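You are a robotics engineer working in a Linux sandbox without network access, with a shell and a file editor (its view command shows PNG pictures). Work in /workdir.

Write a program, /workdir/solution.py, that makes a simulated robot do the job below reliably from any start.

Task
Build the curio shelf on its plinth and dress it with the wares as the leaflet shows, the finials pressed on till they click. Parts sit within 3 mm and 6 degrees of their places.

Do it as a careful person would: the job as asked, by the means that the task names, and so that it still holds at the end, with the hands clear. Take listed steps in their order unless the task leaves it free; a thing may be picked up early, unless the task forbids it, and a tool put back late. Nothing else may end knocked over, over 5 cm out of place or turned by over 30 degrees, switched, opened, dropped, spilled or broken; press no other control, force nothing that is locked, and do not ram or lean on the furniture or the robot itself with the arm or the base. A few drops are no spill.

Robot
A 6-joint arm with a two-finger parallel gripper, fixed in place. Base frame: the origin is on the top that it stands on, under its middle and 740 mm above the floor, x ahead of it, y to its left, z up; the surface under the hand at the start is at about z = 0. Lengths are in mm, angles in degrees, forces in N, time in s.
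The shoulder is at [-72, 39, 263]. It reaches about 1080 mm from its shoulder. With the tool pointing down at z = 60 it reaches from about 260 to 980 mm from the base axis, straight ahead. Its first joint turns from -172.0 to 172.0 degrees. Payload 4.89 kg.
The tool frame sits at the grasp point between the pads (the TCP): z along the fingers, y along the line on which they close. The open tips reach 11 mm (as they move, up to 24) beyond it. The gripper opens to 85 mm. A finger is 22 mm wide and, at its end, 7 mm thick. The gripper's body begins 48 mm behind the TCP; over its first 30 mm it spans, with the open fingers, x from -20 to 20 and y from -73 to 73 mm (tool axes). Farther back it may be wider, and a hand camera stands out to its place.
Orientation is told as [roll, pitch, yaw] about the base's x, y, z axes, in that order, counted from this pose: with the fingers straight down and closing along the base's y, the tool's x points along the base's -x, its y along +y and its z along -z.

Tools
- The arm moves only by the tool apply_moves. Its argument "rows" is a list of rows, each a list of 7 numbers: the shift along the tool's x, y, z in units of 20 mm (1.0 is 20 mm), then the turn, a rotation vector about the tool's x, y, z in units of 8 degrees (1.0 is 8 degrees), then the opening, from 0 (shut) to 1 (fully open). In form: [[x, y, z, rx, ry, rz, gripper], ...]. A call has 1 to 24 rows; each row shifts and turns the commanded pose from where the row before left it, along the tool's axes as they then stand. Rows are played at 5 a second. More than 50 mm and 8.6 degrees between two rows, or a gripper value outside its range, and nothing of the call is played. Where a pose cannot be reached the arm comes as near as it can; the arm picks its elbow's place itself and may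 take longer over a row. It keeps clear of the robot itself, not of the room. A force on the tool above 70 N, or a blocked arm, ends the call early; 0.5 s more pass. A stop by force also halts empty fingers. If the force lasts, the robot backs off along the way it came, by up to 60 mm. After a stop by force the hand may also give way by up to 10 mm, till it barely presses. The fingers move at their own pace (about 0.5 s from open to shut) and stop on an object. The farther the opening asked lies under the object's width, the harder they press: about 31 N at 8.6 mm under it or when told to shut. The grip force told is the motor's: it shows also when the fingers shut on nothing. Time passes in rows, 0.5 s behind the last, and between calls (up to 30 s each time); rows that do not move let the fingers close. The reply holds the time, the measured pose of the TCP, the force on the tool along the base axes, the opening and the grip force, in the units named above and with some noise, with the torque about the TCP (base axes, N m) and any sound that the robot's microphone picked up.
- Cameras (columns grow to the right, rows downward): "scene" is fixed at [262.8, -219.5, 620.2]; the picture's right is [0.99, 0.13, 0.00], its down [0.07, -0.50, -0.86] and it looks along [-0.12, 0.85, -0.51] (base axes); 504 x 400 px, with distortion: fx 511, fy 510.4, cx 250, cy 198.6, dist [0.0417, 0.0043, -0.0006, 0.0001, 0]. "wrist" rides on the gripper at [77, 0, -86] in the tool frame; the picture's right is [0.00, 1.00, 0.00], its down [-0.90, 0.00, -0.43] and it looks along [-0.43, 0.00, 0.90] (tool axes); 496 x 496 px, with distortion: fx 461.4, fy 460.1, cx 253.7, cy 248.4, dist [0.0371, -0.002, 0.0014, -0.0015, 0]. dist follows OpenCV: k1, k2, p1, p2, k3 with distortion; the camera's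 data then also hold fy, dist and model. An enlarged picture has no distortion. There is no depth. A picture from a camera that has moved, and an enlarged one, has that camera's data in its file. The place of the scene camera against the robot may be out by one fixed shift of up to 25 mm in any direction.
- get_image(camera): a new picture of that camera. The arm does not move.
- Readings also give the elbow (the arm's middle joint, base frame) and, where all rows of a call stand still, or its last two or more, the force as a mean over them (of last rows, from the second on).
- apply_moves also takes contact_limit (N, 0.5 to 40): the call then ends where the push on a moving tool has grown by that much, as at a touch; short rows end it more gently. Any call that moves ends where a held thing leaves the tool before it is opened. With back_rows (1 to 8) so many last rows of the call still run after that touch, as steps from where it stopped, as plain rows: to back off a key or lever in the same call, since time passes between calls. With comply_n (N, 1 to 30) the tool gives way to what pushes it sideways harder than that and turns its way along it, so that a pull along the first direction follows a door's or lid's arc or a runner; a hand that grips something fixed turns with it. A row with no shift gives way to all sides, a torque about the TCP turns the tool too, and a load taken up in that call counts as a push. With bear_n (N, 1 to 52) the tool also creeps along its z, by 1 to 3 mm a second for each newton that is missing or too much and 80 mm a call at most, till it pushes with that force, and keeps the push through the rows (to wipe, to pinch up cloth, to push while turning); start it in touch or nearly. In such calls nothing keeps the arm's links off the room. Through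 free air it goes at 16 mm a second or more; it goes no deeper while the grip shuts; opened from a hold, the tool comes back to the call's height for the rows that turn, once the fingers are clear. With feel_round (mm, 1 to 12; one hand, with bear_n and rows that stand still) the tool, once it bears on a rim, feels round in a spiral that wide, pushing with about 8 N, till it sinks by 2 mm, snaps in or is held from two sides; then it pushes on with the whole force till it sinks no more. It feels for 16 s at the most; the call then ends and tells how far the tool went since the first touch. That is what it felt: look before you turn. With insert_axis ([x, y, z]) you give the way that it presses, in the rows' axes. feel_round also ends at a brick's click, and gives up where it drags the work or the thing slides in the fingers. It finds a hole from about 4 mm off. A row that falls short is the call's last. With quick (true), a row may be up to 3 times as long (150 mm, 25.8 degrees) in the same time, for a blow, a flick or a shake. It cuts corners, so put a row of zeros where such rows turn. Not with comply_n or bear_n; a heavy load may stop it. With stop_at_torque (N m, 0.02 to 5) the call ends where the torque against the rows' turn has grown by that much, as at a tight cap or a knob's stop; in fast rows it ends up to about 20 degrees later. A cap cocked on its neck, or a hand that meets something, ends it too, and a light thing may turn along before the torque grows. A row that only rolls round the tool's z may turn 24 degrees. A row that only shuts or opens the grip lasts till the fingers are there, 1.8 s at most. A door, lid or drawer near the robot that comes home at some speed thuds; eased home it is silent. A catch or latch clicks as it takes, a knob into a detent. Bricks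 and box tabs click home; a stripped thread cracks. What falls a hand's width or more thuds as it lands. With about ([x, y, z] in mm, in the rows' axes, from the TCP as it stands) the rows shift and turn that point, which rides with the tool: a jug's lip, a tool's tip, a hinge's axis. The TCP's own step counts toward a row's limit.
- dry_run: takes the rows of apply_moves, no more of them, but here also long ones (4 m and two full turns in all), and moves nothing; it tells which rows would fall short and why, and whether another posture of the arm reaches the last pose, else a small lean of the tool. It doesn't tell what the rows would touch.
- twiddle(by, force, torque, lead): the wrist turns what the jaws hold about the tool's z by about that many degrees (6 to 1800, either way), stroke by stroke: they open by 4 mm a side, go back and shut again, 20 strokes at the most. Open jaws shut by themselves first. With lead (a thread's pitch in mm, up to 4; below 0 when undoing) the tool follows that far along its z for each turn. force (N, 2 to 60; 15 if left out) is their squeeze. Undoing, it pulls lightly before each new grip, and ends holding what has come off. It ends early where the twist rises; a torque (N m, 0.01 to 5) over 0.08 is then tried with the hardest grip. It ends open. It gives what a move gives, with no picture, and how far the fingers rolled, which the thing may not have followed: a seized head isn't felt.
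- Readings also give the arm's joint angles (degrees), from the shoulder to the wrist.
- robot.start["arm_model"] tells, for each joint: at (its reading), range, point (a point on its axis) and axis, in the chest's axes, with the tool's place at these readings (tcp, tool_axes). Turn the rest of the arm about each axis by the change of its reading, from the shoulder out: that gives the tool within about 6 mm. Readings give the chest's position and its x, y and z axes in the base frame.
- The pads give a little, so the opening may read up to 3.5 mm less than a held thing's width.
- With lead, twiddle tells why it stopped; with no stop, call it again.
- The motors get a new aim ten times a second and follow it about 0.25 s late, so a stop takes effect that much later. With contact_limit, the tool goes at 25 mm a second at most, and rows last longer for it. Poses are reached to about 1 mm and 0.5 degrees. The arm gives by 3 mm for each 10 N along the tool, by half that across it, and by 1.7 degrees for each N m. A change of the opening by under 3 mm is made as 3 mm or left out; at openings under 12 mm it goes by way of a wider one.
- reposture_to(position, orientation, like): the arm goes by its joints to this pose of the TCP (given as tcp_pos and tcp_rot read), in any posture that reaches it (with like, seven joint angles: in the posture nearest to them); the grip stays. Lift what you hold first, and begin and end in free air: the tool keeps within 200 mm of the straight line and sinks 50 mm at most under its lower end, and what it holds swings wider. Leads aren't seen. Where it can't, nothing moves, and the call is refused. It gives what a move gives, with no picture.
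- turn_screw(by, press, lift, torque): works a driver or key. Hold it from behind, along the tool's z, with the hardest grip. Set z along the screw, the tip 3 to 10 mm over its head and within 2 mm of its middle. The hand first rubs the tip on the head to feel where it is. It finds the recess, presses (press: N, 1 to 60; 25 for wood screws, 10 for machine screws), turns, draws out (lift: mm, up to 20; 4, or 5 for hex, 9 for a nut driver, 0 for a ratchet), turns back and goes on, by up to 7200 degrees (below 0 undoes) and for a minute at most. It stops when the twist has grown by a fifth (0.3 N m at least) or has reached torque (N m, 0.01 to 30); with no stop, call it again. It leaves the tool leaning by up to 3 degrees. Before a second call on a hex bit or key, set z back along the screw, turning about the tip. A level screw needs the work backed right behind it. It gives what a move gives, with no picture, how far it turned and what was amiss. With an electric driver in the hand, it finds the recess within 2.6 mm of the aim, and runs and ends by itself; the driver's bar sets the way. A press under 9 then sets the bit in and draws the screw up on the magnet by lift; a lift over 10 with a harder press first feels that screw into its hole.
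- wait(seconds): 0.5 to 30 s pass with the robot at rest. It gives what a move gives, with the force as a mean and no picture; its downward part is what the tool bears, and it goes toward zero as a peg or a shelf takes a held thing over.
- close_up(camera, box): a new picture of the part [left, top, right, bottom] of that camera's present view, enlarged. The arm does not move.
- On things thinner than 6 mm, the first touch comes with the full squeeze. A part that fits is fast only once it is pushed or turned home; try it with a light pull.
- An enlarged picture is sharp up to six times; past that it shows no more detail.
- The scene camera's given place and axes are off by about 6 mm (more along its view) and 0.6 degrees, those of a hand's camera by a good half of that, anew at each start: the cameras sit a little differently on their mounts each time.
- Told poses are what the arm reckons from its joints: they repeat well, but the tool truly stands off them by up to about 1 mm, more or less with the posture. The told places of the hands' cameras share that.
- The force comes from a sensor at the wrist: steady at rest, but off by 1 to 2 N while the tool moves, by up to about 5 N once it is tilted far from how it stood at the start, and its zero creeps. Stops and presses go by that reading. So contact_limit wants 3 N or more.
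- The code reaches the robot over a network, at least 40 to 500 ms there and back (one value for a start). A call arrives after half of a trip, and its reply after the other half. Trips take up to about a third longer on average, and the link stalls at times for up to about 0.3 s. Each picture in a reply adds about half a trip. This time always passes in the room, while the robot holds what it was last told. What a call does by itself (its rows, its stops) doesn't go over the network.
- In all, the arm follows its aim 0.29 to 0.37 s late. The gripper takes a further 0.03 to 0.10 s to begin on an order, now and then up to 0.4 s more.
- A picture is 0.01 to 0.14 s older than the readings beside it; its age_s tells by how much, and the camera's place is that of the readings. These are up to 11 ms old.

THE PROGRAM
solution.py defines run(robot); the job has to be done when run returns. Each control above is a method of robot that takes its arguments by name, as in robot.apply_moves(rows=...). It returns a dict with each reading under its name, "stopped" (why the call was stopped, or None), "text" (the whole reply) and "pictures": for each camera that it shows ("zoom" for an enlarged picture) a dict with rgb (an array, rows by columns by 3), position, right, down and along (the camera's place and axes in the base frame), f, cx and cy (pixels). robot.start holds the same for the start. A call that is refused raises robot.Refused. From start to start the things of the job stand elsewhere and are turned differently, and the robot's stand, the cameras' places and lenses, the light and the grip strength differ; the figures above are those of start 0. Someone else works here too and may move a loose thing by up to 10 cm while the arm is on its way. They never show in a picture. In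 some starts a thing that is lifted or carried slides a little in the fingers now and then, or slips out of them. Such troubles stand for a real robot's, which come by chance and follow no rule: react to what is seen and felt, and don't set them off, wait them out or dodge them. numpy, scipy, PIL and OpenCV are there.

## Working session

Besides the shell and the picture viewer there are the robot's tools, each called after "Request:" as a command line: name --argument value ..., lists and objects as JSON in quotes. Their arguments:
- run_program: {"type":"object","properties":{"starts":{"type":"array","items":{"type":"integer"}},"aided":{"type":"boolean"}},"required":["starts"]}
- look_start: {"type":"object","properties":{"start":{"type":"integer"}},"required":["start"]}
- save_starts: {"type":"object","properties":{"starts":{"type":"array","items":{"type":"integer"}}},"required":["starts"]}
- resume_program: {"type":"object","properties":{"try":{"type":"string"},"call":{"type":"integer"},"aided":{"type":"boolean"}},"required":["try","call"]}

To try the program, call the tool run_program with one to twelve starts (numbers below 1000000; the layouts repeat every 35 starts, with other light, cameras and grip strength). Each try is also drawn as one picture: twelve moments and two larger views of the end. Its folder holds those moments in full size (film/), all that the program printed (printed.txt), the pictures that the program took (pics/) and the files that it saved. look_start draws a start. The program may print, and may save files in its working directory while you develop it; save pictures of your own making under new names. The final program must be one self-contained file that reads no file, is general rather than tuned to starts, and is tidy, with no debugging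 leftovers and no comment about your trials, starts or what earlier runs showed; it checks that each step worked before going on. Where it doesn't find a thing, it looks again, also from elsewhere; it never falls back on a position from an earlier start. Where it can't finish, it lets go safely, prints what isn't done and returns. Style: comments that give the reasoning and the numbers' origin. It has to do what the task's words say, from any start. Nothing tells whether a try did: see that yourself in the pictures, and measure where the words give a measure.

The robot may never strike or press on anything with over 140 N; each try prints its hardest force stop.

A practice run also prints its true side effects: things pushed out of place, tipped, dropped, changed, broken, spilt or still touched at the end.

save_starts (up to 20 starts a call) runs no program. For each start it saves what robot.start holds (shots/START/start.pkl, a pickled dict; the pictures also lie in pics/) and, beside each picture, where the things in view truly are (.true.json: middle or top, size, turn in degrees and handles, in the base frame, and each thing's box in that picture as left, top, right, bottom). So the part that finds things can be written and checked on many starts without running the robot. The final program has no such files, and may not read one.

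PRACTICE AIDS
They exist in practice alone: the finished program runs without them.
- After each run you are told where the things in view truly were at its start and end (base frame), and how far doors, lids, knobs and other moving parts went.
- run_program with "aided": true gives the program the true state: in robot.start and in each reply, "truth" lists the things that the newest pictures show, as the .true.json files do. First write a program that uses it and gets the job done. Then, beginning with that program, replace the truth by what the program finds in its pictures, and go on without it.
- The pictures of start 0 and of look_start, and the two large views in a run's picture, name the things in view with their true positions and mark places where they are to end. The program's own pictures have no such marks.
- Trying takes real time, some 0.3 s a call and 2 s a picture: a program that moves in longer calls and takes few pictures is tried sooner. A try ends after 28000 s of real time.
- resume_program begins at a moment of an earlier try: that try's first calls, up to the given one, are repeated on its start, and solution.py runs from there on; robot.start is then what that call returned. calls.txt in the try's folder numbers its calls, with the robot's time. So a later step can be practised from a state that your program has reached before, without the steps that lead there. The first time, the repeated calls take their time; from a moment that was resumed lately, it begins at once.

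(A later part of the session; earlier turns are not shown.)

```bash
cd /workdir/dev; sed -n 1,420p e_job.py
```

```text
# ------------------------------------------------------------------------------------------------
# Ways to hold the parts
# ------------------------------------------------------------------------------------------------

# hold: the hand's pose in the part's frame; width: of the part between the pads; gap: of the open
# fingers; cost: what is given away next to a plain grip from above, counted in degrees of lean.
Grip = namedtuple("Grip", "cost width gap hold")

FINGER_ROOM = 16        # the fingers open this much wider than the part, half of it in tight spots
LEANS = (0, 12, -12, 24, -24, 36, -36, 45, -45, 52, -52)


def pinches(shape, T):
    """Where a part at pose T can be pinched: where it is widest, above its middle of weight.

    Each is a cost, a point and the line between the pads (in the part's frame), the part's width
    there, and how far up the pads the point should lie.
    """
    if shape in BOARDS:
        end = shape.high[0] - 13
        return [(0.7 * abs(x), (x, 0, 5), Y, 58, 8) for x in (0, 20, -20, 40, -40, end, -end)]
    if shape in UPRIGHTS:
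        top = shape.high[2] - 22
        # One that has fallen may also be taken farther down, or by its faces.
        return [(0, (0, 0, top), Y, 58, 19)] + ([] if T[2, 2] > 0.995 else (
            [(15, (0, 0, z), Y, 58, 19) for z in (top + 10, shape.middle[2], 13)]
            + [(15, (0, y, top + 3), X, 10, 8) for y in (-19, 0, 19)]))
    if shape is TEAPOT:
        return [(0.3 * abs(a), (0, 0, 24), carry(turn(Z, a), Y), 63, 17)
                for a in (0, 18, -18, 35, -35)]
    standing, fallen = (((25.8, 48, 19), (19, 46.5, 19)) if shape in CUPS else
                        ((47.5, 47, 18),) * 2 if shape is VASE else
                        ((21, 10, 6), (6.5, 35, 8)) if shape is LID else ((12, 15, 8), (17, 15, 8)))
    height, width, inset = standing if is_upright(T) else fallen
    if is_spun(shape, T):
        return [(0, height * Z, across, width, inset) for across in ring(1, 0, 18)[:9]]
    level = unit(cross(T[2, :3], Z))
    found = [(0, height * Z, level, width, inset)]
    if shape is FINIAL:     # also end to end, or askew: the pads then turn it their way
        found += [(cost, shape.middle, carry(turn(T[2, :3], a), level), width, 6)
                  for cost, a, width in ((20, 90, 23), (40, 28, 15), (40, -28, 15))]
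    return found


def squared(shape, T, tool):
    """The pose of a part at T once the pads have shut on it."""
    if shape is not FINIAL or is_upright(T):
        return T
    middle, askew = pose(carry(T, shape.middle)), heading(T[:3, 2]) - heading(tool[:3, 1])
    return middle @ turn(Z, 45 - (askew + 45) % 90) @ inverse(middle) @ T


def grips(shape, T):
    """The grips from above on a part at pose T."""
    # The fingertips keep 1.5 mm above the table, or above the lid's dome.
    floor = max(0, lowest(shape, T)) + (13.5 if shape is LID and is_upright(T) else 1.5)
    # A flat part that leans has no table right under it; to lay it down takes a shallower grip.
    depths = (1,) if shape.round or np.abs(T[2, :3]).max() > 0.9998 else (1, 0.4, 0.1)
    # A ware that has fallen may lie close to something; it can be taken off the pads' middle too.
    asides = (0, 7, -7) if shape.round and abs(T[2, 2] - usual_rest(shape)[2, 2]) > 0.02 else (0,)
    for pinch, depth, off in itertools.product(pinches(shape, T), depths, asides):
        cost, point, across, width, inset = pinch
        cost += 20 * (1 - depth) + 3 * abs(off)
        point, across, inset = carry(T, point), T[:3, :3] @ across, depth * inset
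        for side, lean in itertools.product((1, -1), LEANS if abs(across[2]) < 0.72 else ()):
            x = unit(cross(side * across, -Z))
            steepest = pose(point, np.column_stack([x, side * across, cross(x, side * across)]))
            # Where that is too low, the point is taken nearer to the pad's lowest corner.
            sin, cos = np.sin(np.radians(lean)), np.cos(np.radians(lean))
            share = min(1, (point[2] - floor) / (inset * cos + 11 * abs(sin)))
            aside = np.clip(11 * (1 - share) * np.sign(lean) + off, -11, 11)
            tool = steepest @ turn(Y, lean) @ shift(aside, 0, share * inset - finger_reach(width))
            for extra, gap in ((0, width + FINGER_ROOM), (15, width + FINGER_ROOM // 2)):
                if clearance(hand_skin(round(gap)), [(shape, inverse(tool) @ T)], 1) > 0.5:
                    yield Grip(cost + extra, width, round(gap), inverse(T) @ tool)


def upper_face(T):
    """The normal of that face of a flat part at pose T which looks up most."""
    return max(np.vstack([T[:3, :3].T, -T[:3, :3].T]), key=lambda normal: normal[2])


def fingertips_at(point, yaw, lean):
    """The hand's pose that has the lowest edge of the shut fingers, 22 mm wide, at a point."""
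    return hand_pose(point, yaw, lean) @ shift(11 * np.sign(lean), 0, -finger_reach(0))


def touches(shape, T):
    """Poses in which the shut fingertips rest on a flat part at pose T, the plainest first."""
    body = carry(T, shape.solids[0])
    face = body[np.argsort(body @ upper_face(T))[4:]]
    middle = face.mean(0)
    points = {tuple((0.4 * (a + b) + 0.2 * middle).round(1)) for a in face for b in face}
    tools = [fingertips_at(point, yaw, lean)
             for point in points for yaw in range(0, 360, 30) for lean in LEANS[:9]]
    return sorted(tools, key=lambda U: awkwardness(U) + 0.2 * np.linalg.norm(U[:3, 3] - middle))


def pushes(shape, T, way):
    """Yields poses of the shut fingers behind a part at pose T, each with its gap to the part."""
    skin, middle = carry(T, shape.skin), carry(T, shape.middle)
    behind = middle - way * (((middle - skin) @ way).max() + 8)
    # Low down a push tips nothing over; higher up the fingers can stand over plinth or rack.
    heights = [z for z in (3, 0.45 * skin[:, 2].max(), 26) if 3 <= z < skin[:, 2].max() - 3]
    tools = [fingertips_at((*behind[:2], z), heading(way) + yaw, lean)
             for z in heights for yaw in range(0, 360, 45) for lean in LEANS[:9]]
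    for tool in sorted(tools, key=lambda U: awkwardness(U) + U[2, 3]):
        for back in range(0, 40, 4):
            U = shift(*-back * way) @ tool
            coming_down = np.vstack([carry(raised(U, h), hand_skin(0)) for h in (0, 12, 24)])
            if clearance(coming_down, [(shape, T)], 6) > 4:
                yield U, back + 8
                break


def lean_of(tool):
    return np.degrees(np.arccos(max(-1, min(-tool[2, 2], 1))))


def awkwardness(tool):
    """Least roll at the wrist keeps the camera on the robot's side, and the moves short."""
    return lean_of(tool) / 2 + 3 * abs(posture(tool)[5])


def drawn_back(tool, shape, T):
    """The pose from which to go for a grip: the fingertips 25 mm clear of the part, 55 at least."""
    top = -carry(inverse(tool) @ T, shape.corners)[:, 2].min()
    return tool @ shift(0, 0, -np.clip(top + 45, 55, 85))


def entry_depth(shape):
    """How far above its seat a part first meets what guides it in."""
    return (9 if shape in BOARDS + UPRIGHTS else PIN_HEIGHT if shape is FINIAL
            else 8.5 if shape is LID else RECESS_DEPTH)


# ------------------------------------------------------------------------------------------------
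# The job
# ------------------------------------------------------------------------------------------------

ATTEMPTS = 10           # for each part, the moves that only turn it or put it aside included


class Job(Bench):
    """Plans, takes and places the parts, one after another."""

    def __init__(self, arm):
        super().__init__(arm)
        self.taken = None   # the grip last taken
        self.tried = []     # the hand's poses in the grips taken so far on the present part
        self.shoved = []    # and for each push or draw: its kind, where the part lay, and which way

    # ---- Planning

    def grip_room(self, part, grip, T):
        """The least room for the hand at a grip on the part at pose T, and going in and out."""
        tool = T @ grip.hold
        shut = carry(tool, hand_skin(round(grip.width)))
        if min(shut[:, 2].min(), carry(tool, hand_skin(grip.gap))[:, 2].min()) < 0.5:
            return -np.inf
        poses = [tool, *line(tool, drawn_back(tool, part.shape, T), 25), raised(tool, 30)]
        slack = min(arm_at(U)[1] for U in poses)
        if slack < 3:
            return -np.inf
        obstacles = self.obstacles(part)
        # Nor may the fingers catch a neighbour as they shut.
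        return min(slack - 1, hand_clearance(poses, grip.gap, obstacles),
                   clearance(shut, obstacles, 9) + 1)

    def grip_has_ways(self, part, grip, T):
        """Whether the hand can come and go at a grip on the part at pose T, with and without it."""
        tool, obstacles = T @ grip.hold, self.obstacles(part)
        load = carry(inverse(grip.hold), part.shape.skin)
        return (self.has_way(raised(tool, 30), grip.width, load, obstacles) and self.has_way(
            drawn_back(tool, part.shape, T), grip.gap, NO_LOAD, obstacles + [(part.shape, T)]))

    def best_move(self, part, start, goals, steepest=55, accept=lambda goal: True):
        """The best grip that takes the part from start to one of the goals, and that goal; or None.

        A start of None stands for the grip in which the part is held now.
        """
        choice = ([self.taken._replace(cost=0, hold=inverse(self.grip))] if start is None
                  else list(grips(part.shape, start)))
        places = [*goals, start]

        @functools.cache
        def drawback(g, p):
            """What a tight or hidden place adds to the cost."""
            room = self.grip_room(part, choice[g], places[p])
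            return np.inf if room < 2 else 2 * max(0, 9 - room) + 40 * (
                1 - self.sight(part, places[p], places[p] @ choice[g].hold))

        @functools.cache
        def has_ways(g, p):
            return self.grip_has_ways(part, choice[g], places[p])

        options = []
        for g, grip in enumerate(choice):
            cost = grip.cost
            if start is not None:
                tool = start @ grip.hold
                tries = sum(np.linalg.norm(difference(T, tool)) < 22 for T in self.tried)
                cost += awkwardness(tool) + 40 * tries if tries < 3 else np.inf
            options += [(cost + awkwardness(goal @ grip.hold), g, p) for p, goal in enumerate(goals)
                        if lean_of(goal @ grip.hold) < steepest]
        best, least_cost = None, np.inf
        for cost, g, p in sorted(options):
            ends = [p] if start is None else [-1, p]
            for end in ends:
                cost += drawback(g, end) if cost < least_cost else 0
            if cost < least_cost and all(has_ways(g, end) for end in ends) and accept(goals[p]):
                best, least_cost = (choice[g], goals[p]), cost
        return best

    def move_home(self, part, start):
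        # A finial is pressed on along the fingers, so it has to be stood up first.
        steepest = 30 if part.shape is FINIAL else 55
        return self.best_move(part, start, like_poses(part.shape, self.seat(part)), steepest)

    def parking(self, part, rest):
        """Lists of poses in which the part could be put down so, the better lists first."""
        if part.shape in UPRIGHTS and is_upright(rest):     # a tenon is too thin to stand on
            return [like_poses(part.shape, part.stand)]
        obstacles = self.obstacles(part)
        return [[T for T in (shift(*spot) @ turn(Z, yaw) @ rest for yaw in range(0, 360, 30))
                 if clearance(carry(T, part.shape.skin), obstacles) > 10]
                for spot in self.free_spots(part)]

    def move_aside(self, part, start, turns=1):
        """A move to a free spot from where the part can go home, or be stood up first; or None."""
        shape = part.shape
        (axis, tilt), (lying, rolling) = tilt_of(shape, start), tilts(shape)
        ways = [np.eye(4)] if turns or tilt > 5 else []
        # The hand can turn a part by about 100 degrees next to the table; it rolls the rest itself.
        if rolling and tilt > 55:
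            axes = (ring(1, 0, 9) if is_spun(shape, start)
                    else [axis, -axis] if tilt > 170 else [axis])
            ways += [resting(shape, a, min(tilt, rolling)) for a in axes]
        if turns and tilt > 5:
            ways += [resting(shape, axis, lying)]
        known = {}

        def leads_on(goal):
            if 5 < tilt_of(shape, goal)[1] < rolling + 1:
                return True
            key = tuple(goal[:3, 3 if is_spun(shape, goal) else slice(None)].round(1).flat)
            if key not in known:
                with self.imagining(self.ahead_of(part)):
                    known[key] = self.move_home(part, goal) or self.move_aside(part, goal, 0)
            return known[key]
        for goals in (goals for rest in ways for goals in self.parking(part, rest)):
            move = self.best_move(part, start, goals, accept=leads_on)
            if move:
                return move
        return None

    @contextlib.contextmanager
    def imagining(self, placed=(), gone=()):
        """Plans as if some parts were in their places already, and others out of the way."""
        before = [(p, p.pose, p.done) for p in (*placed, *gone)]
        for p in placed:
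            p.pose, p.done = self.plinth.pose @ p.place, True
        for p in gone:
            p.pose = None
        try:
            yield
        finally:
            for p, T, done in before:
                p.pose, p.done = T, done

    def ahead_of(self, part):
        return [p for p in self.parts[:self.parts.index(part)] if not p.done]

    def best_room(self, part, T):
        """The most room that any grip has on the part at pose T; 5 mm are as good as more."""
        most = 0
        for grip in grips(part.shape, T):
            room = min(5, self.grip_room(part, grip, T))
            if room > max(most, 2) and self.grip_has_ways(part, grip, T):
                most = room
                if most == 5:
                    break
        return most

    def best_slide(self, part, margin=0):
        """How to draw or push a part to where it can be taken, with a margin round it; or None."""
        shape, obstacles = part.shape, self.obstacles(part)
        if part not in self.loose():
            return None

        def has_room(poses):
            return min(arm_at(T)[1] for T in poses) > 4 and hand_clearance(poses, 0, obstacles) > 3

        def has_path(T, by):
            ends = [raised(U, 30) for U in (T, shift(*by) @ T)]
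            return (has_room([T]) and has_room(line(T, shift(*by) @ T, 15) + ends)
                    and all(self.has_way(U, 0, NO_LOAD, obstacles) for U in ends))

        def has_failed(kind, way):
            return any(kind == k and apart(T, part.pose) < 15 and way @ w > 0.8
                       for k, T, w in self.shoved)

        on_top = [T for T in (touches(shape, part.pose) if shape in BOARDS + UPRIGHTS else ())
                  if has_room([T, raised(T, 30)])
                  and clearance(carry(T, hand_skin(0)), [(shape, part.pose)]) > -1]
        skin = carry(part.pose, shape.skin)
        least = min(clearance(skin, obstacles), 6) - 1
        ways = carry(turn(Z, heading(part.pose[:3, 0])), ring(1, 0, 16))
        for length, way in itertools.product((25, 45, 70, 100, 140, 190), ways):
            by = length * way
            goal = shift(*by) @ part.pose
            if (inside(self.outline, goal[:3, 3]) > 40
                    and (not margin or clearance(skin + by, obstacles) >= margin)
                    and all(clearance(skin + s, obstacles) > least for s in np.linspace(0, by, 20))
                    and self.best_room(part, goal) == 5):
                # Fingertips that are drawn down a slope slip.
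                if way @ upper_face(part.pose) < 0.12 and not has_failed(self.draw, way):
                    for T in on_top:
                        if has_path(T, by):
                            return functools.partial(self.draw, part, T, by)
                for T, slack in () if has_failed(self.push, way) else pushes(shape, part.pose, way):
                    if has_path(T, by + slack * way):
                        return functools.partial(self.push, part, T, by + slack * way, goal)
        return None

    def blockers(self, part):
        """The one or two loose neighbours without which the part could be taken or slid."""
        skin = carry(part.pose, part.shape.skin)
        near = sorted((p for p in self.loose() if p is not part),
                      key=lambda p: cdist(skin, carry(p.pose, p.shape.skin)).min())[:3]
        for gone in itertools.chain(*(itertools.combinations(near, count) for count in (1, 2))):
            with self.imagining(gone=gone):
                freed = self.best_room(part, part.pose) or self.best_slide(part)
            if freed:
                return gone
        return ()

    def next_step(self, part):
        """What is to be done for the part now, as a function to call; or None."""
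        if self.ahead_of(part):
            # The outstretched arm lies low, so the shelf may come to cut it off from a far part.
            with self.imagining(self.ahead_of(part)):
                later = self.best_room(part, part.pose)
            if later == 5 or later and later > self.best_room(part, part.pose) - 1:
                return None
        elif move := self.move_home(part, part.pose):
            return functools.partial(self.bring, part, *move, self.put_home)
        if move := self.move_aside(part, part.pose):
            return functools.partial(self.bring, part, *move, self.put_aside)
        room = self.best_room(part, part.pose)
        if room < 5 or not self.ahead_of(part):
            # Where a grip has room and still leads nowhere, the part has to get out into the open.
            if slide := self.best_slide(part, 0 if room < 5 else 40):
                return slide
        for other in () if room else self.blockers(part):
            if move := self.move_aside(other, other.pose):
                return functools.partial(self.bring, other, *move, self.put_aside)
        return None

    # ---- Keeping track

    def refit(self, part, view, shaded=False):
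        """Updates the pose of a part at rest from a picture; False if it isn't there."""
        T, shape = part.pose, part.shape
        found = track(view, shape, T, lambda slide: on_level(
            T, 0.7, 0.3, 1.5 * slide, np.degrees(1.5 * slide / shape.radius)), self.things(part))
        dbg(' refit',part.name,difference(T,found.pose),*found[1:])
        if merit(found) > GOOD_MERIT:
            part.pose = nearest_like(shape, found.pose, T)
        # In the hand's shade a poor fit means little.
        return merit(found) > (0.1 if shaded else part.least_merit()) or found.seen < 40

    def confirm(self, part, shaded=False):
        """Takes a new look at the part that the hand is going for: someone may have moved it."""
        if not self.refit(part, self.arm.look(part.shape, part.pose), shaded):
            part.lose()
            raise Trouble(f"the {part.name} isn't where it was")

    def see_held(self, view):
        """Updates how the held part sits in the fingers: it may have sagged or swung."""
        part, pads = self.held, view.tool @ shift(0, 0, 8)
        T, farthest = view.tool @ self.grip, 50 if self.arm.gap < self.taken.width - 6 else 15
        rivals = [raised(pads @ turn(Y, swing) @ inverse(pads) @ T, -sag)
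                  for sag in range(0, farthest, 7) for swing in (0, -12, 12) if sag or swing]
        if part.shape in WARES:     # the round rim of its seat looks much like a ware's outline
            rims = (carry(U, rim) for shape, U in self.things(part) for rim, _ in shape.rims)
            view = view.without(r for r in rims if np.linalg.norm(r.mean(0) - T[:3, 3]) < 50)
        # A round thing's tilt shows so little that a wrong one may fit better than the true one.
        found = track(view, part.shape, T,
                      lambda slide: in_fingers(part.shape, self.grip, 0.8 * slide),
                      self.things(part), rivals, 0.88 if part.shape in BOARDS + UPRIGHTS else 0.6)
        dbg(' held',difference(T,found.pose),*found[1:])
        if found.seen < 15:
            return
        if found.support < (0.6 if part.shape in BOARDS else 0.35):
            raise Trouble(f"the {part.name} doesn't show in the fingers as it should")
        self.grip = inverse(view.tool) @ found.pose

    def see_shelf(self, view):
        """Updates the pose of the plinth, and of all that stands on it, from its woodwork."""
        (wood, shape), T = self.woodwork(), self.plinth.pose
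        found = track(view, shape, T, lambda slide: on_level(T, 0.5, 0.05, slide, 0.4 * slide),
                      self.things(*wood))
        dbg(' shelf',difference(T,found.pose),*found[1:])
        if found.seen < 150:        # a board in the hand can hide nearly all of it
            return
        if found.support < 0.55:    # in its place it scores over 0.7
            self.shelf_lost = True
            raise Trouble("the shelf isn't where it was")
        self.move_shelf(found.pose)

    def seat(self, part, view=None):
        """The pose at which the part belongs, on what bears it as the picture shows that."""
        if view:
            self.see_shelf(view)
        bearers = [p for p in self.parts if p.done and p.place[2, 3] < part.place[2, 3]
                   and p.shape in (*BOARDS, TEAPOT)]
        if part.shape in BOARDS or not bearers:
            return self.plinth.pose @ part.place
        bearer = bearers[-1]
```

```bash
cd /workdir/dev; sed -n 420,811p e_job.py
```

```text
        bearer = bearers[-1]
        if view:
            found = fit([view], bearer.shape, bearer.pose, (1, 1, 0.4, 0.1, 0.1, 0.5),
                        self.things(bearer), 2)
            dbg(' bearer',difference(bearer.pose,found.pose),*found[1:])
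            bearer.pose = found.pose if merit(found) > GOOD_MERIT else bearer.pose
        T = bearer.pose @ inverse(bearer.place) @ part.place
        if part.shape in WARES:     # the joints' play adds up; a ware's own can make up for some
            T[:2, 3] += np.clip(0.5 * (self.plinth.pose @ part.place - T)[:2, 3], -0.6, 0.6)
        return flat(T, T[2, 3])

    def look_round(self, part):
        """Makes sure that the part, and all that could have been put beside it, haven't moved."""
        middle = pose(carry(part.pose, part.shape.middle))
        if not self.face(middle[:3, 3], 400):
            return
        view = self.arm.look()
        for p in [p for p in self.loose() if apart(p.pose, middle) < 250]:
            if not self.refit(p, view):
                close = self.inspect(p, p.pose)
                if merit(close) > p.least_merit():
                    p.pose = close.pose
                else:
                    p.lose()
        if apart(self.plinth.pose, middle) < 300 and self.upset([self.plinth], [view]):
            self.find_shelf()

    # ---- Taking

    def take(self, part, grip):
        arm, shape = self.arm, part.shape
        tool = part.pose @ grip.hold
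        self.tried.append(tool)
        arm.opening = grip.gap
        self.travel(drawn_back(tool, shape, part.pose), [tool, raised(tool, 30)])
        self.confirm(part)
        tool = part.pose @ grip.hold
        back = drawn_back(tool, shape, part.pose)
        self.follow(line(arm.aim, back, 10) + line(back, tool @ shift(0, 0, -45), 15))
        if self.move(tool, 4, contact_limit=5):
            raise Trouble(f"the fingers met something on their way to the {part.name}")
        self.confirm(part, shaded=True)
        dbg(' at grip',difference(part.pose@grip.hold,arm.tool))
        if apart(part.pose @ grip.hold, arm.tool) > 1.5:
            self.move(part.pose @ grip.hold, 2, contact_limit=5)
        arm.set_fingers(0)
        dbg(' gap',arm.gap,grip.width,arm.force)
        # The pads give by up to 3.5 mm.
        if not -5 < arm.gap - grip.width < 3:
            arm.set_fingers(grip.gap)
            raise Trouble(f"the fingers didn't close on the {part.name} as they should")
        self.held, self.taken, part.refound = part, grip, False
        self.grip = inverse(arm.tool) @ squared(shape, part.pose, arm.tool)
        if part.stand is not None and apart(part.pose, part.stand) < 10:
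            part.stand = part.pose
        # Slowly while a tenon or a rim may still catch.
        out, clear = raised(arm.aim, 12), raised(arm.aim, 30)
        self.follow(line(arm.aim, out, 3) + line(out, clear, 9) + [clear])
        self.see_held(arm.look(shape, arm.tool @ self.grip))

    def reach_for(self, part, tool, by):
        """Brings the shut fingers to pose tool at the part, ready to go on by a shift."""
        touch = inverse(part.pose) @ tool
        height = max(30, carry(part.pose, part.shape.corners)[:, 2].max() - tool[2, 3])
        dbg('== slide',part.name,part.pose[:3,3],tool[:3,3],by,np.degrees(posture(tool)[3:]).round())
        self.arm.opening = 0
        self.travel(raised(tool, height), [tool, shift(*by) @ tool])
        self.confirm(part)
        tool = part.pose @ touch
        if self.move(tool, 5, contact_limit=5):
            raise Trouble(f"the fingers met something on their way to the {part.name}")
        return tool

    def push(self, part, tool, by, goal):
        """Pushes a part along with the side of the fingers. It may turn or roll as it goes."""
        self.shoved.append((self.push, part.pose, unit(by)))
        tool = self.reach_for(part, tool, by)
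        self.move(shift(*by) @ tool, 4, contact_limit=6)
        part.pose = goal
        self.move(pose(30 * Z - 4 * unit(by)) @ self.arm.aim, 5)
        part.lose()

    def draw(self, part, tool, by):
        """Draws a flat part along with the fingertips: rubber holds wood better than wood does."""
        arm, height = self.arm, 3
        self.shoved.append((self.draw, part.pose, unit(by)))
        tool = raised(self.reach_for(part, raised(tool, height), by), -height)
        rest = arm.force
        for T in [tool] * 5 + line(tool, shift(*by) @ tool, 5):
            push = arm.force - rest
            dbg('  slide',height,(arm.tool-tool)[:3,3],push)
            height += np.clip(0.2 * (push[2] - 7), -2, 1)       # 7 N; the arm gives 0.3 mm for each
            if np.hypot(*push[:2]) > 10 or self.follow([raised(T, height)]):
                break
        part.pose = shift(*(arm.tool - tool)[:2, 3], 0) @ part.pose
        self.move(raised(arm.aim, 30 - height), 5)

    # ---- Placing

    def line_up(self, locate, height):
        """Brings the held part to height mm over the pose that locate(view) gives it.

        Returns the hand's pose that seats it. Part and seat are measured in the same picture,
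        so the errors of camera and arm drop out.
        """
        for look in range(4):
            view = self.arm.look()
            self.see_held(view)
            now = view.tool @ self.grip
            seat = nearest_like(self.held.shape, locate(view), now)
            tool, miss = seat @ inverse(self.grip), difference(raised(seat, height), now)
            dbg(' miss',miss)
            # The hand itself comes to rest up to 0.7 mm off its aim.
            if look and np.hypot(*miss[:2]) < 1 and np.abs(miss[3:]).max() < 0.8:
                break
            if self.room([raised(tool, height)]) < 0:
                raise Trouble(f"the {self.held.name} has slid too far in the fingers")
            self.follow(line(self.arm.aim, raised(tool, height), 6, 3) + [raised(tool, height)])
        return tool

    def feel_down(self, tool, seated):
        """Lowers the hand to pose tool by feel, giving way where a chamfer leads the part aside.

        Returns whether it got to under seated mm from there. Some 5 N on a board's free end would
        tip it up, so the push is kept under 4 N; the arm gives by about 0.3 mm for each newton.
        """
        arm, heights = self.arm, []
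        self.follow([arm.aim] * 3)
        rest = arm.force
        while len(heights) < 6 or heights[-6] - heights[-1] > 0.5:
            push = arm.force - rest
            heights.append(arm.tool[2, 3] - tool[2, 3])
            if push[2]>1 or np.hypot(*push[:2])>.6: dbg('  feel',heights[-1],tool[:3,:3].T@(arm.tool-tool)[:3,3],tool[:3,:3].T@push)
            if heights[-1] < -1 or heights[-1] < seated and push[2] > 2:
                break
            if self.held.shape in WARES and push[2] < 1.5:
                # Nothing guides a ware on its way, and the force's noise would lead it astray.
                aside = 0.5 * (tool - arm.tool)[:2, 3]
            else:
                aside = np.clip(0.35 * push[:2], -0.6, 0.6) * (np.hypot(*push[:2]) > 0.5)
            self.follow([shift(*aside, np.clip(0.4 * (push[2] - 3.8), -1.2, 0.5)) @ arm.aim] * 3)
        dbg(' down',heights[-1],difference(tool,arm.tool),arm.force-rest,len(heights))
        return heights[-1] < seated

    def lower(self, locate):
        """Lets the held part down into its seat; where it catches, again a little to one side."""
        part = self.held
        above = entry_depth(part.shape) + 3
        for dx, dy in ((0, 0), (0, 0), (2, 0), (-2, 0), (0, 2), (0, -2)):
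            tool = self.line_up(locate, above) @ self.grip @ shift(dx, dy, 0) @ inverse(self.grip)
            self.move(raised(tool, above), 3)
            # A finial's last millimetres need the firm push; a lid that catches stays 5 mm up.
            if self.feel_down(tool, 4 if part.shape in (FINIAL, LID) else 2):
                return
            self.move(raised(self.arm.aim, 10), 3)
        self.shelf_lost = True
        raise Trouble(f"the {part.name} doesn't go into its place")

    def press(self, part, offset):
        """Presses a finial onto its pin with one fingertip, and returns whether it clicked.

        It stands outside the uprights, where a push of 8 N tips the boards up. So the hand is
        rolled till the other fingertip hangs 3 mm over the top board's middle, to hold that down.
        A push beside the axis would cant the finial and jam it, and a rolled fingertip bears with
        its inner edge: that edge is put on the axis, or offset mm outside it.
        """
        arm, top = self.arm, carry(part.pose, FINIAL.high * Z)
        outward = heading(self.plinth.pose[:3, 0] * (part.place[0, 3] + 20))
        roll = np.degrees(np.arcsin((FINIAL.high[2] + RECESS_DEPTH - 3) / (FULL_GAP + 7.5)))
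        tools = [hand_pose(top, outward - 90 * side) @ turn(X, -side * roll)
                 @ shift(0, side * (offset - FULL_GAP / 2), -finger_reach(FULL_GAP))
                 for side in (1, -1)]
        arm.set_fingers(FULL_GAP)
        tool = min(tools, key=lambda T: abs(posture(T)[5]) + 10 * (self.room([raised(T, 15)]) < 5))
        self.travel(raised(tool, 25), [tool])
        self.move(raised(tool, 3), 6, contact_limit=5)
        fingertip, clicks, rest = carry(inverse(tool), top), arm.clicks, arm.force[2]
        # Each step adds some 2.5 N, which both tips share; the click takes about 14 on the finial.
        for _ in range(30):
            # The arm gives sideways too: keep over the pin.
            stray = (top - carry(arm.tool, fingertip))[:2]
            self.follow([shift(*0.6 * stray, -1.5) @ arm.aim])
            if arm.clicks > clicks or arm.force[2] - rest > 42:
                break
        dbg(' press',offset,arm.force[2]-rest,arm.clicks-clicks)
        eased = raised(tool, 3)
        self.follow(line(arm.aim, eased, 1.5) + line(eased, raised(tool, 30), 9))
        return arm.clicks > clicks

    def let_go(self):
        """Opens the fingers and draws them back along their own line."""
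        arm, part = self.arm, self.held
        part.pose, self.held = arm.tool @ self.grip, None
        arm.set_fingers(self.taken.gap)
        self.move(drawn_back(arm.aim, part.shape, part.pose), 10)

    def put_home(self, part, goal):
        """Puts the held part in its place on the shelf, and checks that it sits there."""
        arm, shape = self.arm, part.shape
        hover = raised(goal @ inverse(self.grip), entry_depth(shape) + SAG + 8)
        if shape in BOARDS:
            # A board hides what is under it, so the shelf is measured from beside it.
            sides = [hover @ shift(0, y, 0) for y in (-60, 60)]
            self.travel(max(sides, key=lambda T: self.room([T])))
            view = arm.look()
            self.see_held(view)
            self.see_shelf(view)
            seat = nearest_like(shape, self.seat(part), goal)
            self.move(raised(seat, entry_depth(shape) + SAG + 8) @ inverse(self.grip), 15)
        else:
            self.travel(hover)
        self.lower(lambda view: self.seat(part, view))
        self.let_go()

        view = arm.look()
        seat, spin = self.seat(part, view), 7 if shape is TEAPOT else 2
        found = track(view, shape, seat,
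                      lambda slide: on_level(seat, slide, slide, 2 * slide, spin * slide),
                      self.things(part), [seat @ turn(axis, 9) for axis in (X, -X, Y, -Y)])
        part.pose = nearest_like(shape, found.pose, seat)
        dbg(' placed',difference(seat, part.pose),*found[1:])
        if merit(found) < part.least_merit() or not self.sits_well(part):
            part.lose()
            raise Trouble(f"the {part.name} doesn't seem to sit well")
        self.finish(part)

    def sits_well(self, part):
        seat = self.seat(part)
        miss = np.abs(difference(seat, nearest_like(part.shape, part.pose, seat)))
        if part.shape in BOARDS + UPRIGHTS:
            # Slots leave no choice of place, but a tenon may catch.
            return np.hypot(*miss[:2]) < 3 and miss[2] < 2 and miss[3:].max() < 1.5
        if part.shape is LID:
            # Nor does the teapot's mouth; caught on its rim the lid stays 2 mm up and leans.
            return np.hypot(*miss[:2]) < 3 and miss[2] < 2.5 and miss[3:].max() < 3.5
        # The task allows 3 mm and 6 degrees; the rest is left for the errors of measuring.
        return np.hypot(*miss[:2]) < 2 and miss[2] < 3 and miss[3:].max() < 3.5

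    def finish(self, part):
        """Marks a part that sits in its place as done; a finial only once it has clicked."""
        part.pose, part.refound = nearest_like(part.shape, part.pose, self.seat(part)), False
        if part.shape is FINIAL:
            part.pose = self.seat(part)
            if not any(self.press(part, offset) for offset in (0.3, 1.5, -1)):
                raise Trouble(f"the {part.name} didn't click")
        part.done = True

    def put_aside(self, part, goal):
        """Puts the held part down at a pose on the table, or in the rack."""
        arm = self.arm
        self.travel(raised(goal @ inverse(self.grip), 45))
        if goal[2, 3] > 10 and part.shape in UPRIGHTS:
            self.lower(lambda view: goal)
        else:
            with contextlib.suppress(Trouble):      # however it sits, the touch will tell
                self.see_held(arm.look(part.shape, arm.tool @ self.grip))
            tool = nearest_like(part.shape, goal, arm.aim @ self.grip) @ inverse(self.grip)
            near = raised(tool, 6)
            self.follow(line(arm.aim, near, 4) + line(near, raised(tool, -2), 1.5), contact_limit=4)
            dbg(' aside',difference(tool,self.arm.tool),self.arm.force)
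        self.let_go()
        part.pose = nearest_like(part.shape, goal, part.pose)
        rolls = 3 < tilt_of(part.shape, goal)[1] < tilts(part.shape)[0] - 3
        if rolls or not self.refit(part, arm.look(part.shape, part.pose)):
            part.lose()

    def put_down(self):
        """Rids the hand of the part that it holds, standing it up if that can be done."""
        part, shape = self.held, self.held.shape
        with contextlib.suppress(Trouble):
            self.see_held(self.arm.look())
        standing, lying = (Y, 0), (tilt_of(shape, self.arm.tool @ self.grip)[0], tilts(shape)[0])
        # Failing those, more or less as it hangs from a plumb hand: it then settles by itself.
        axis, tilt = tilt_of(shape, hand_pose((0, 0, 0), 0) @ self.grip)
        for rest in (standing, lying, (axis, tilt / 3), (axis, tilt)):
            for goals in self.parking(part, resting(shape, *rest)):
                move = self.best_move(part, None, goals, 62)
                if move:
                    with contextlib.suppress(Trouble):
                        self.put_aside(part, move[1])
                    if not self.held:
                        return
                    self.back_off()
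        raise Trouble(f"there is no place to put down the {part.name}")

    def back_off(self):
        """Draws the hand back: with a load straight up, with bare fingers along their line."""
        aim = self.arm.aim
        self.move(raised(aim, 20) if self.held else aim @ shift(0, 0, -45), 5, contact_limit=15)

    # ---- The whole

    def bring(self, part, grip, goal, put):
        dbg('==',part.name,put.__name__,part.pose[:3,3],goal[:3,3],np.degrees(posture(part.pose@grip.hold)[3:]).round(),np.degrees(posture(goal@grip.hold)[3:]).round())
        self.take(part, grip)
        put(part, goal)

    def advance(self, part):
        """One try at getting the part into its place, or to where it can be taken better."""
        if self.shelf_lost:
            self.find_shelf()
        if self.held:
            self.put_down()
        if part in self.loose():
            self.look_round(part)
        # The part that is due gets a second search; the others may yet turn up.
        while lost := [p for p in self.parts if p.pose is None and p.searches < 1 + (p is part)]:
            self.find_again(lost[0])
        due = not self.ahead_of(part)
        if part.pose is None:
            if due:
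                raise DeadEnd(f"the {part.name} is not to be seen")
        elif part.refound and due and self.sits_well(part):
            self.finish(part)
        elif step := self.next_step(part):
            step()
        elif due and part.refound:
            raise DeadEnd(f"there is no way to take the {part.name}")
        elif due:
            part.lose()
            raise Trouble(f"the {part.name} needs a closer look")

    def work_on(self, part, finished, attempts):
        """Tries so often at most to get on with the part, till finished() is true."""
        self.tried, self.shoved = [], []
        for _ in range(attempts):
            if finished():
                return
            dbgsnap(self)
            try:
                self.advance(part)
            except DeadEnd:
                raise
            except Exception as trouble:    # a fit that breaks down may well work on new pictures
                dbg('TROUBLE',trouble,'' if isinstance(trouble,Trouble) else 'CRASH '+traceback.format_exc())
                print(f"Trying again: {trouble}.")
                with contextlib.suppress(Trouble):
                    self.back_off()

    def needs_help(self, part):
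        """Whether something has to be done now for a part that is due later."""
        return self.held or (not part.searches if part.pose is None else self.next_step(part))

    def inspect_shelf(self):
        """Looks into the finished shelf from its front and its back."""
        middle = carry(self.plinth.pose, 110 * Z)
        front = heading(self.plinth.pose[:3, 1]) - heading(middle - WAIST)
        views = [self.arm.look() for yaw in (front, front + 180)
                 if self.face(middle, 400, yaw + np.array([0, 25, -25, 50, -50]), (-35, -20, 0))]
        dbg('inspect',len(views))
        for part in self.upset(self.parts, views):
            dbg('UPSET',part.name)
            part.lose()

    def build(self):
        # A part that has been upset is due again, so there may be more rounds than parts.
        for _ in range(len(self.parts) + 8):
            part = next((p for p in self.parts if not p.done), None)
            if part is None:
                return
            for later in self.loose():
                self.work_on(later, lambda: later is part or not self.needs_help(later), 5)
            self.work_on(part, lambda: part.done or self.ahead_of(part), ATTEMPTS)
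            if not (part.done or self.ahead_of(part)):
                raise DeadEnd(f"the {part.name} couldn't be put in its place")
            if all(p.done for p in self.parts):
                self.inspect_shelf()

    def withdraw(self):
        """Leaves the hand empty and high up."""
        with contextlib.suppress(Trouble):
            if self.held:
                self.put_down()
        with contextlib.suppress(Trouble):
            if self.held:       # for want of a better place, on whatever is under it
                self.move(raised(self.arm.aim, -self.arm.aim[2, 3]), 5, contact_limit=4)
                self.let_go()
        with contextlib.suppress(Trouble):
            self.travel(hand_pose(self.point(500, 430), self.bearing))


def run(robot):
    job = Job(Arm(robot))
    try:
        job.survey()
        job.build()
    except Exception as reason:     # whatever stops the work, the hand has to end empty and clear
        dbg('STOP','' if isinstance(reason,DeadEnd) else 'CRASH '+traceback.format_exc())
        print(f"Stopping: {reason}.")
    job.withdraw()
    missing = [p.name for p in job.parts if not p.done]
    print(f"Not in place: {', '.join(missing)}." if missing else "The shelf is built and dressed.")
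```

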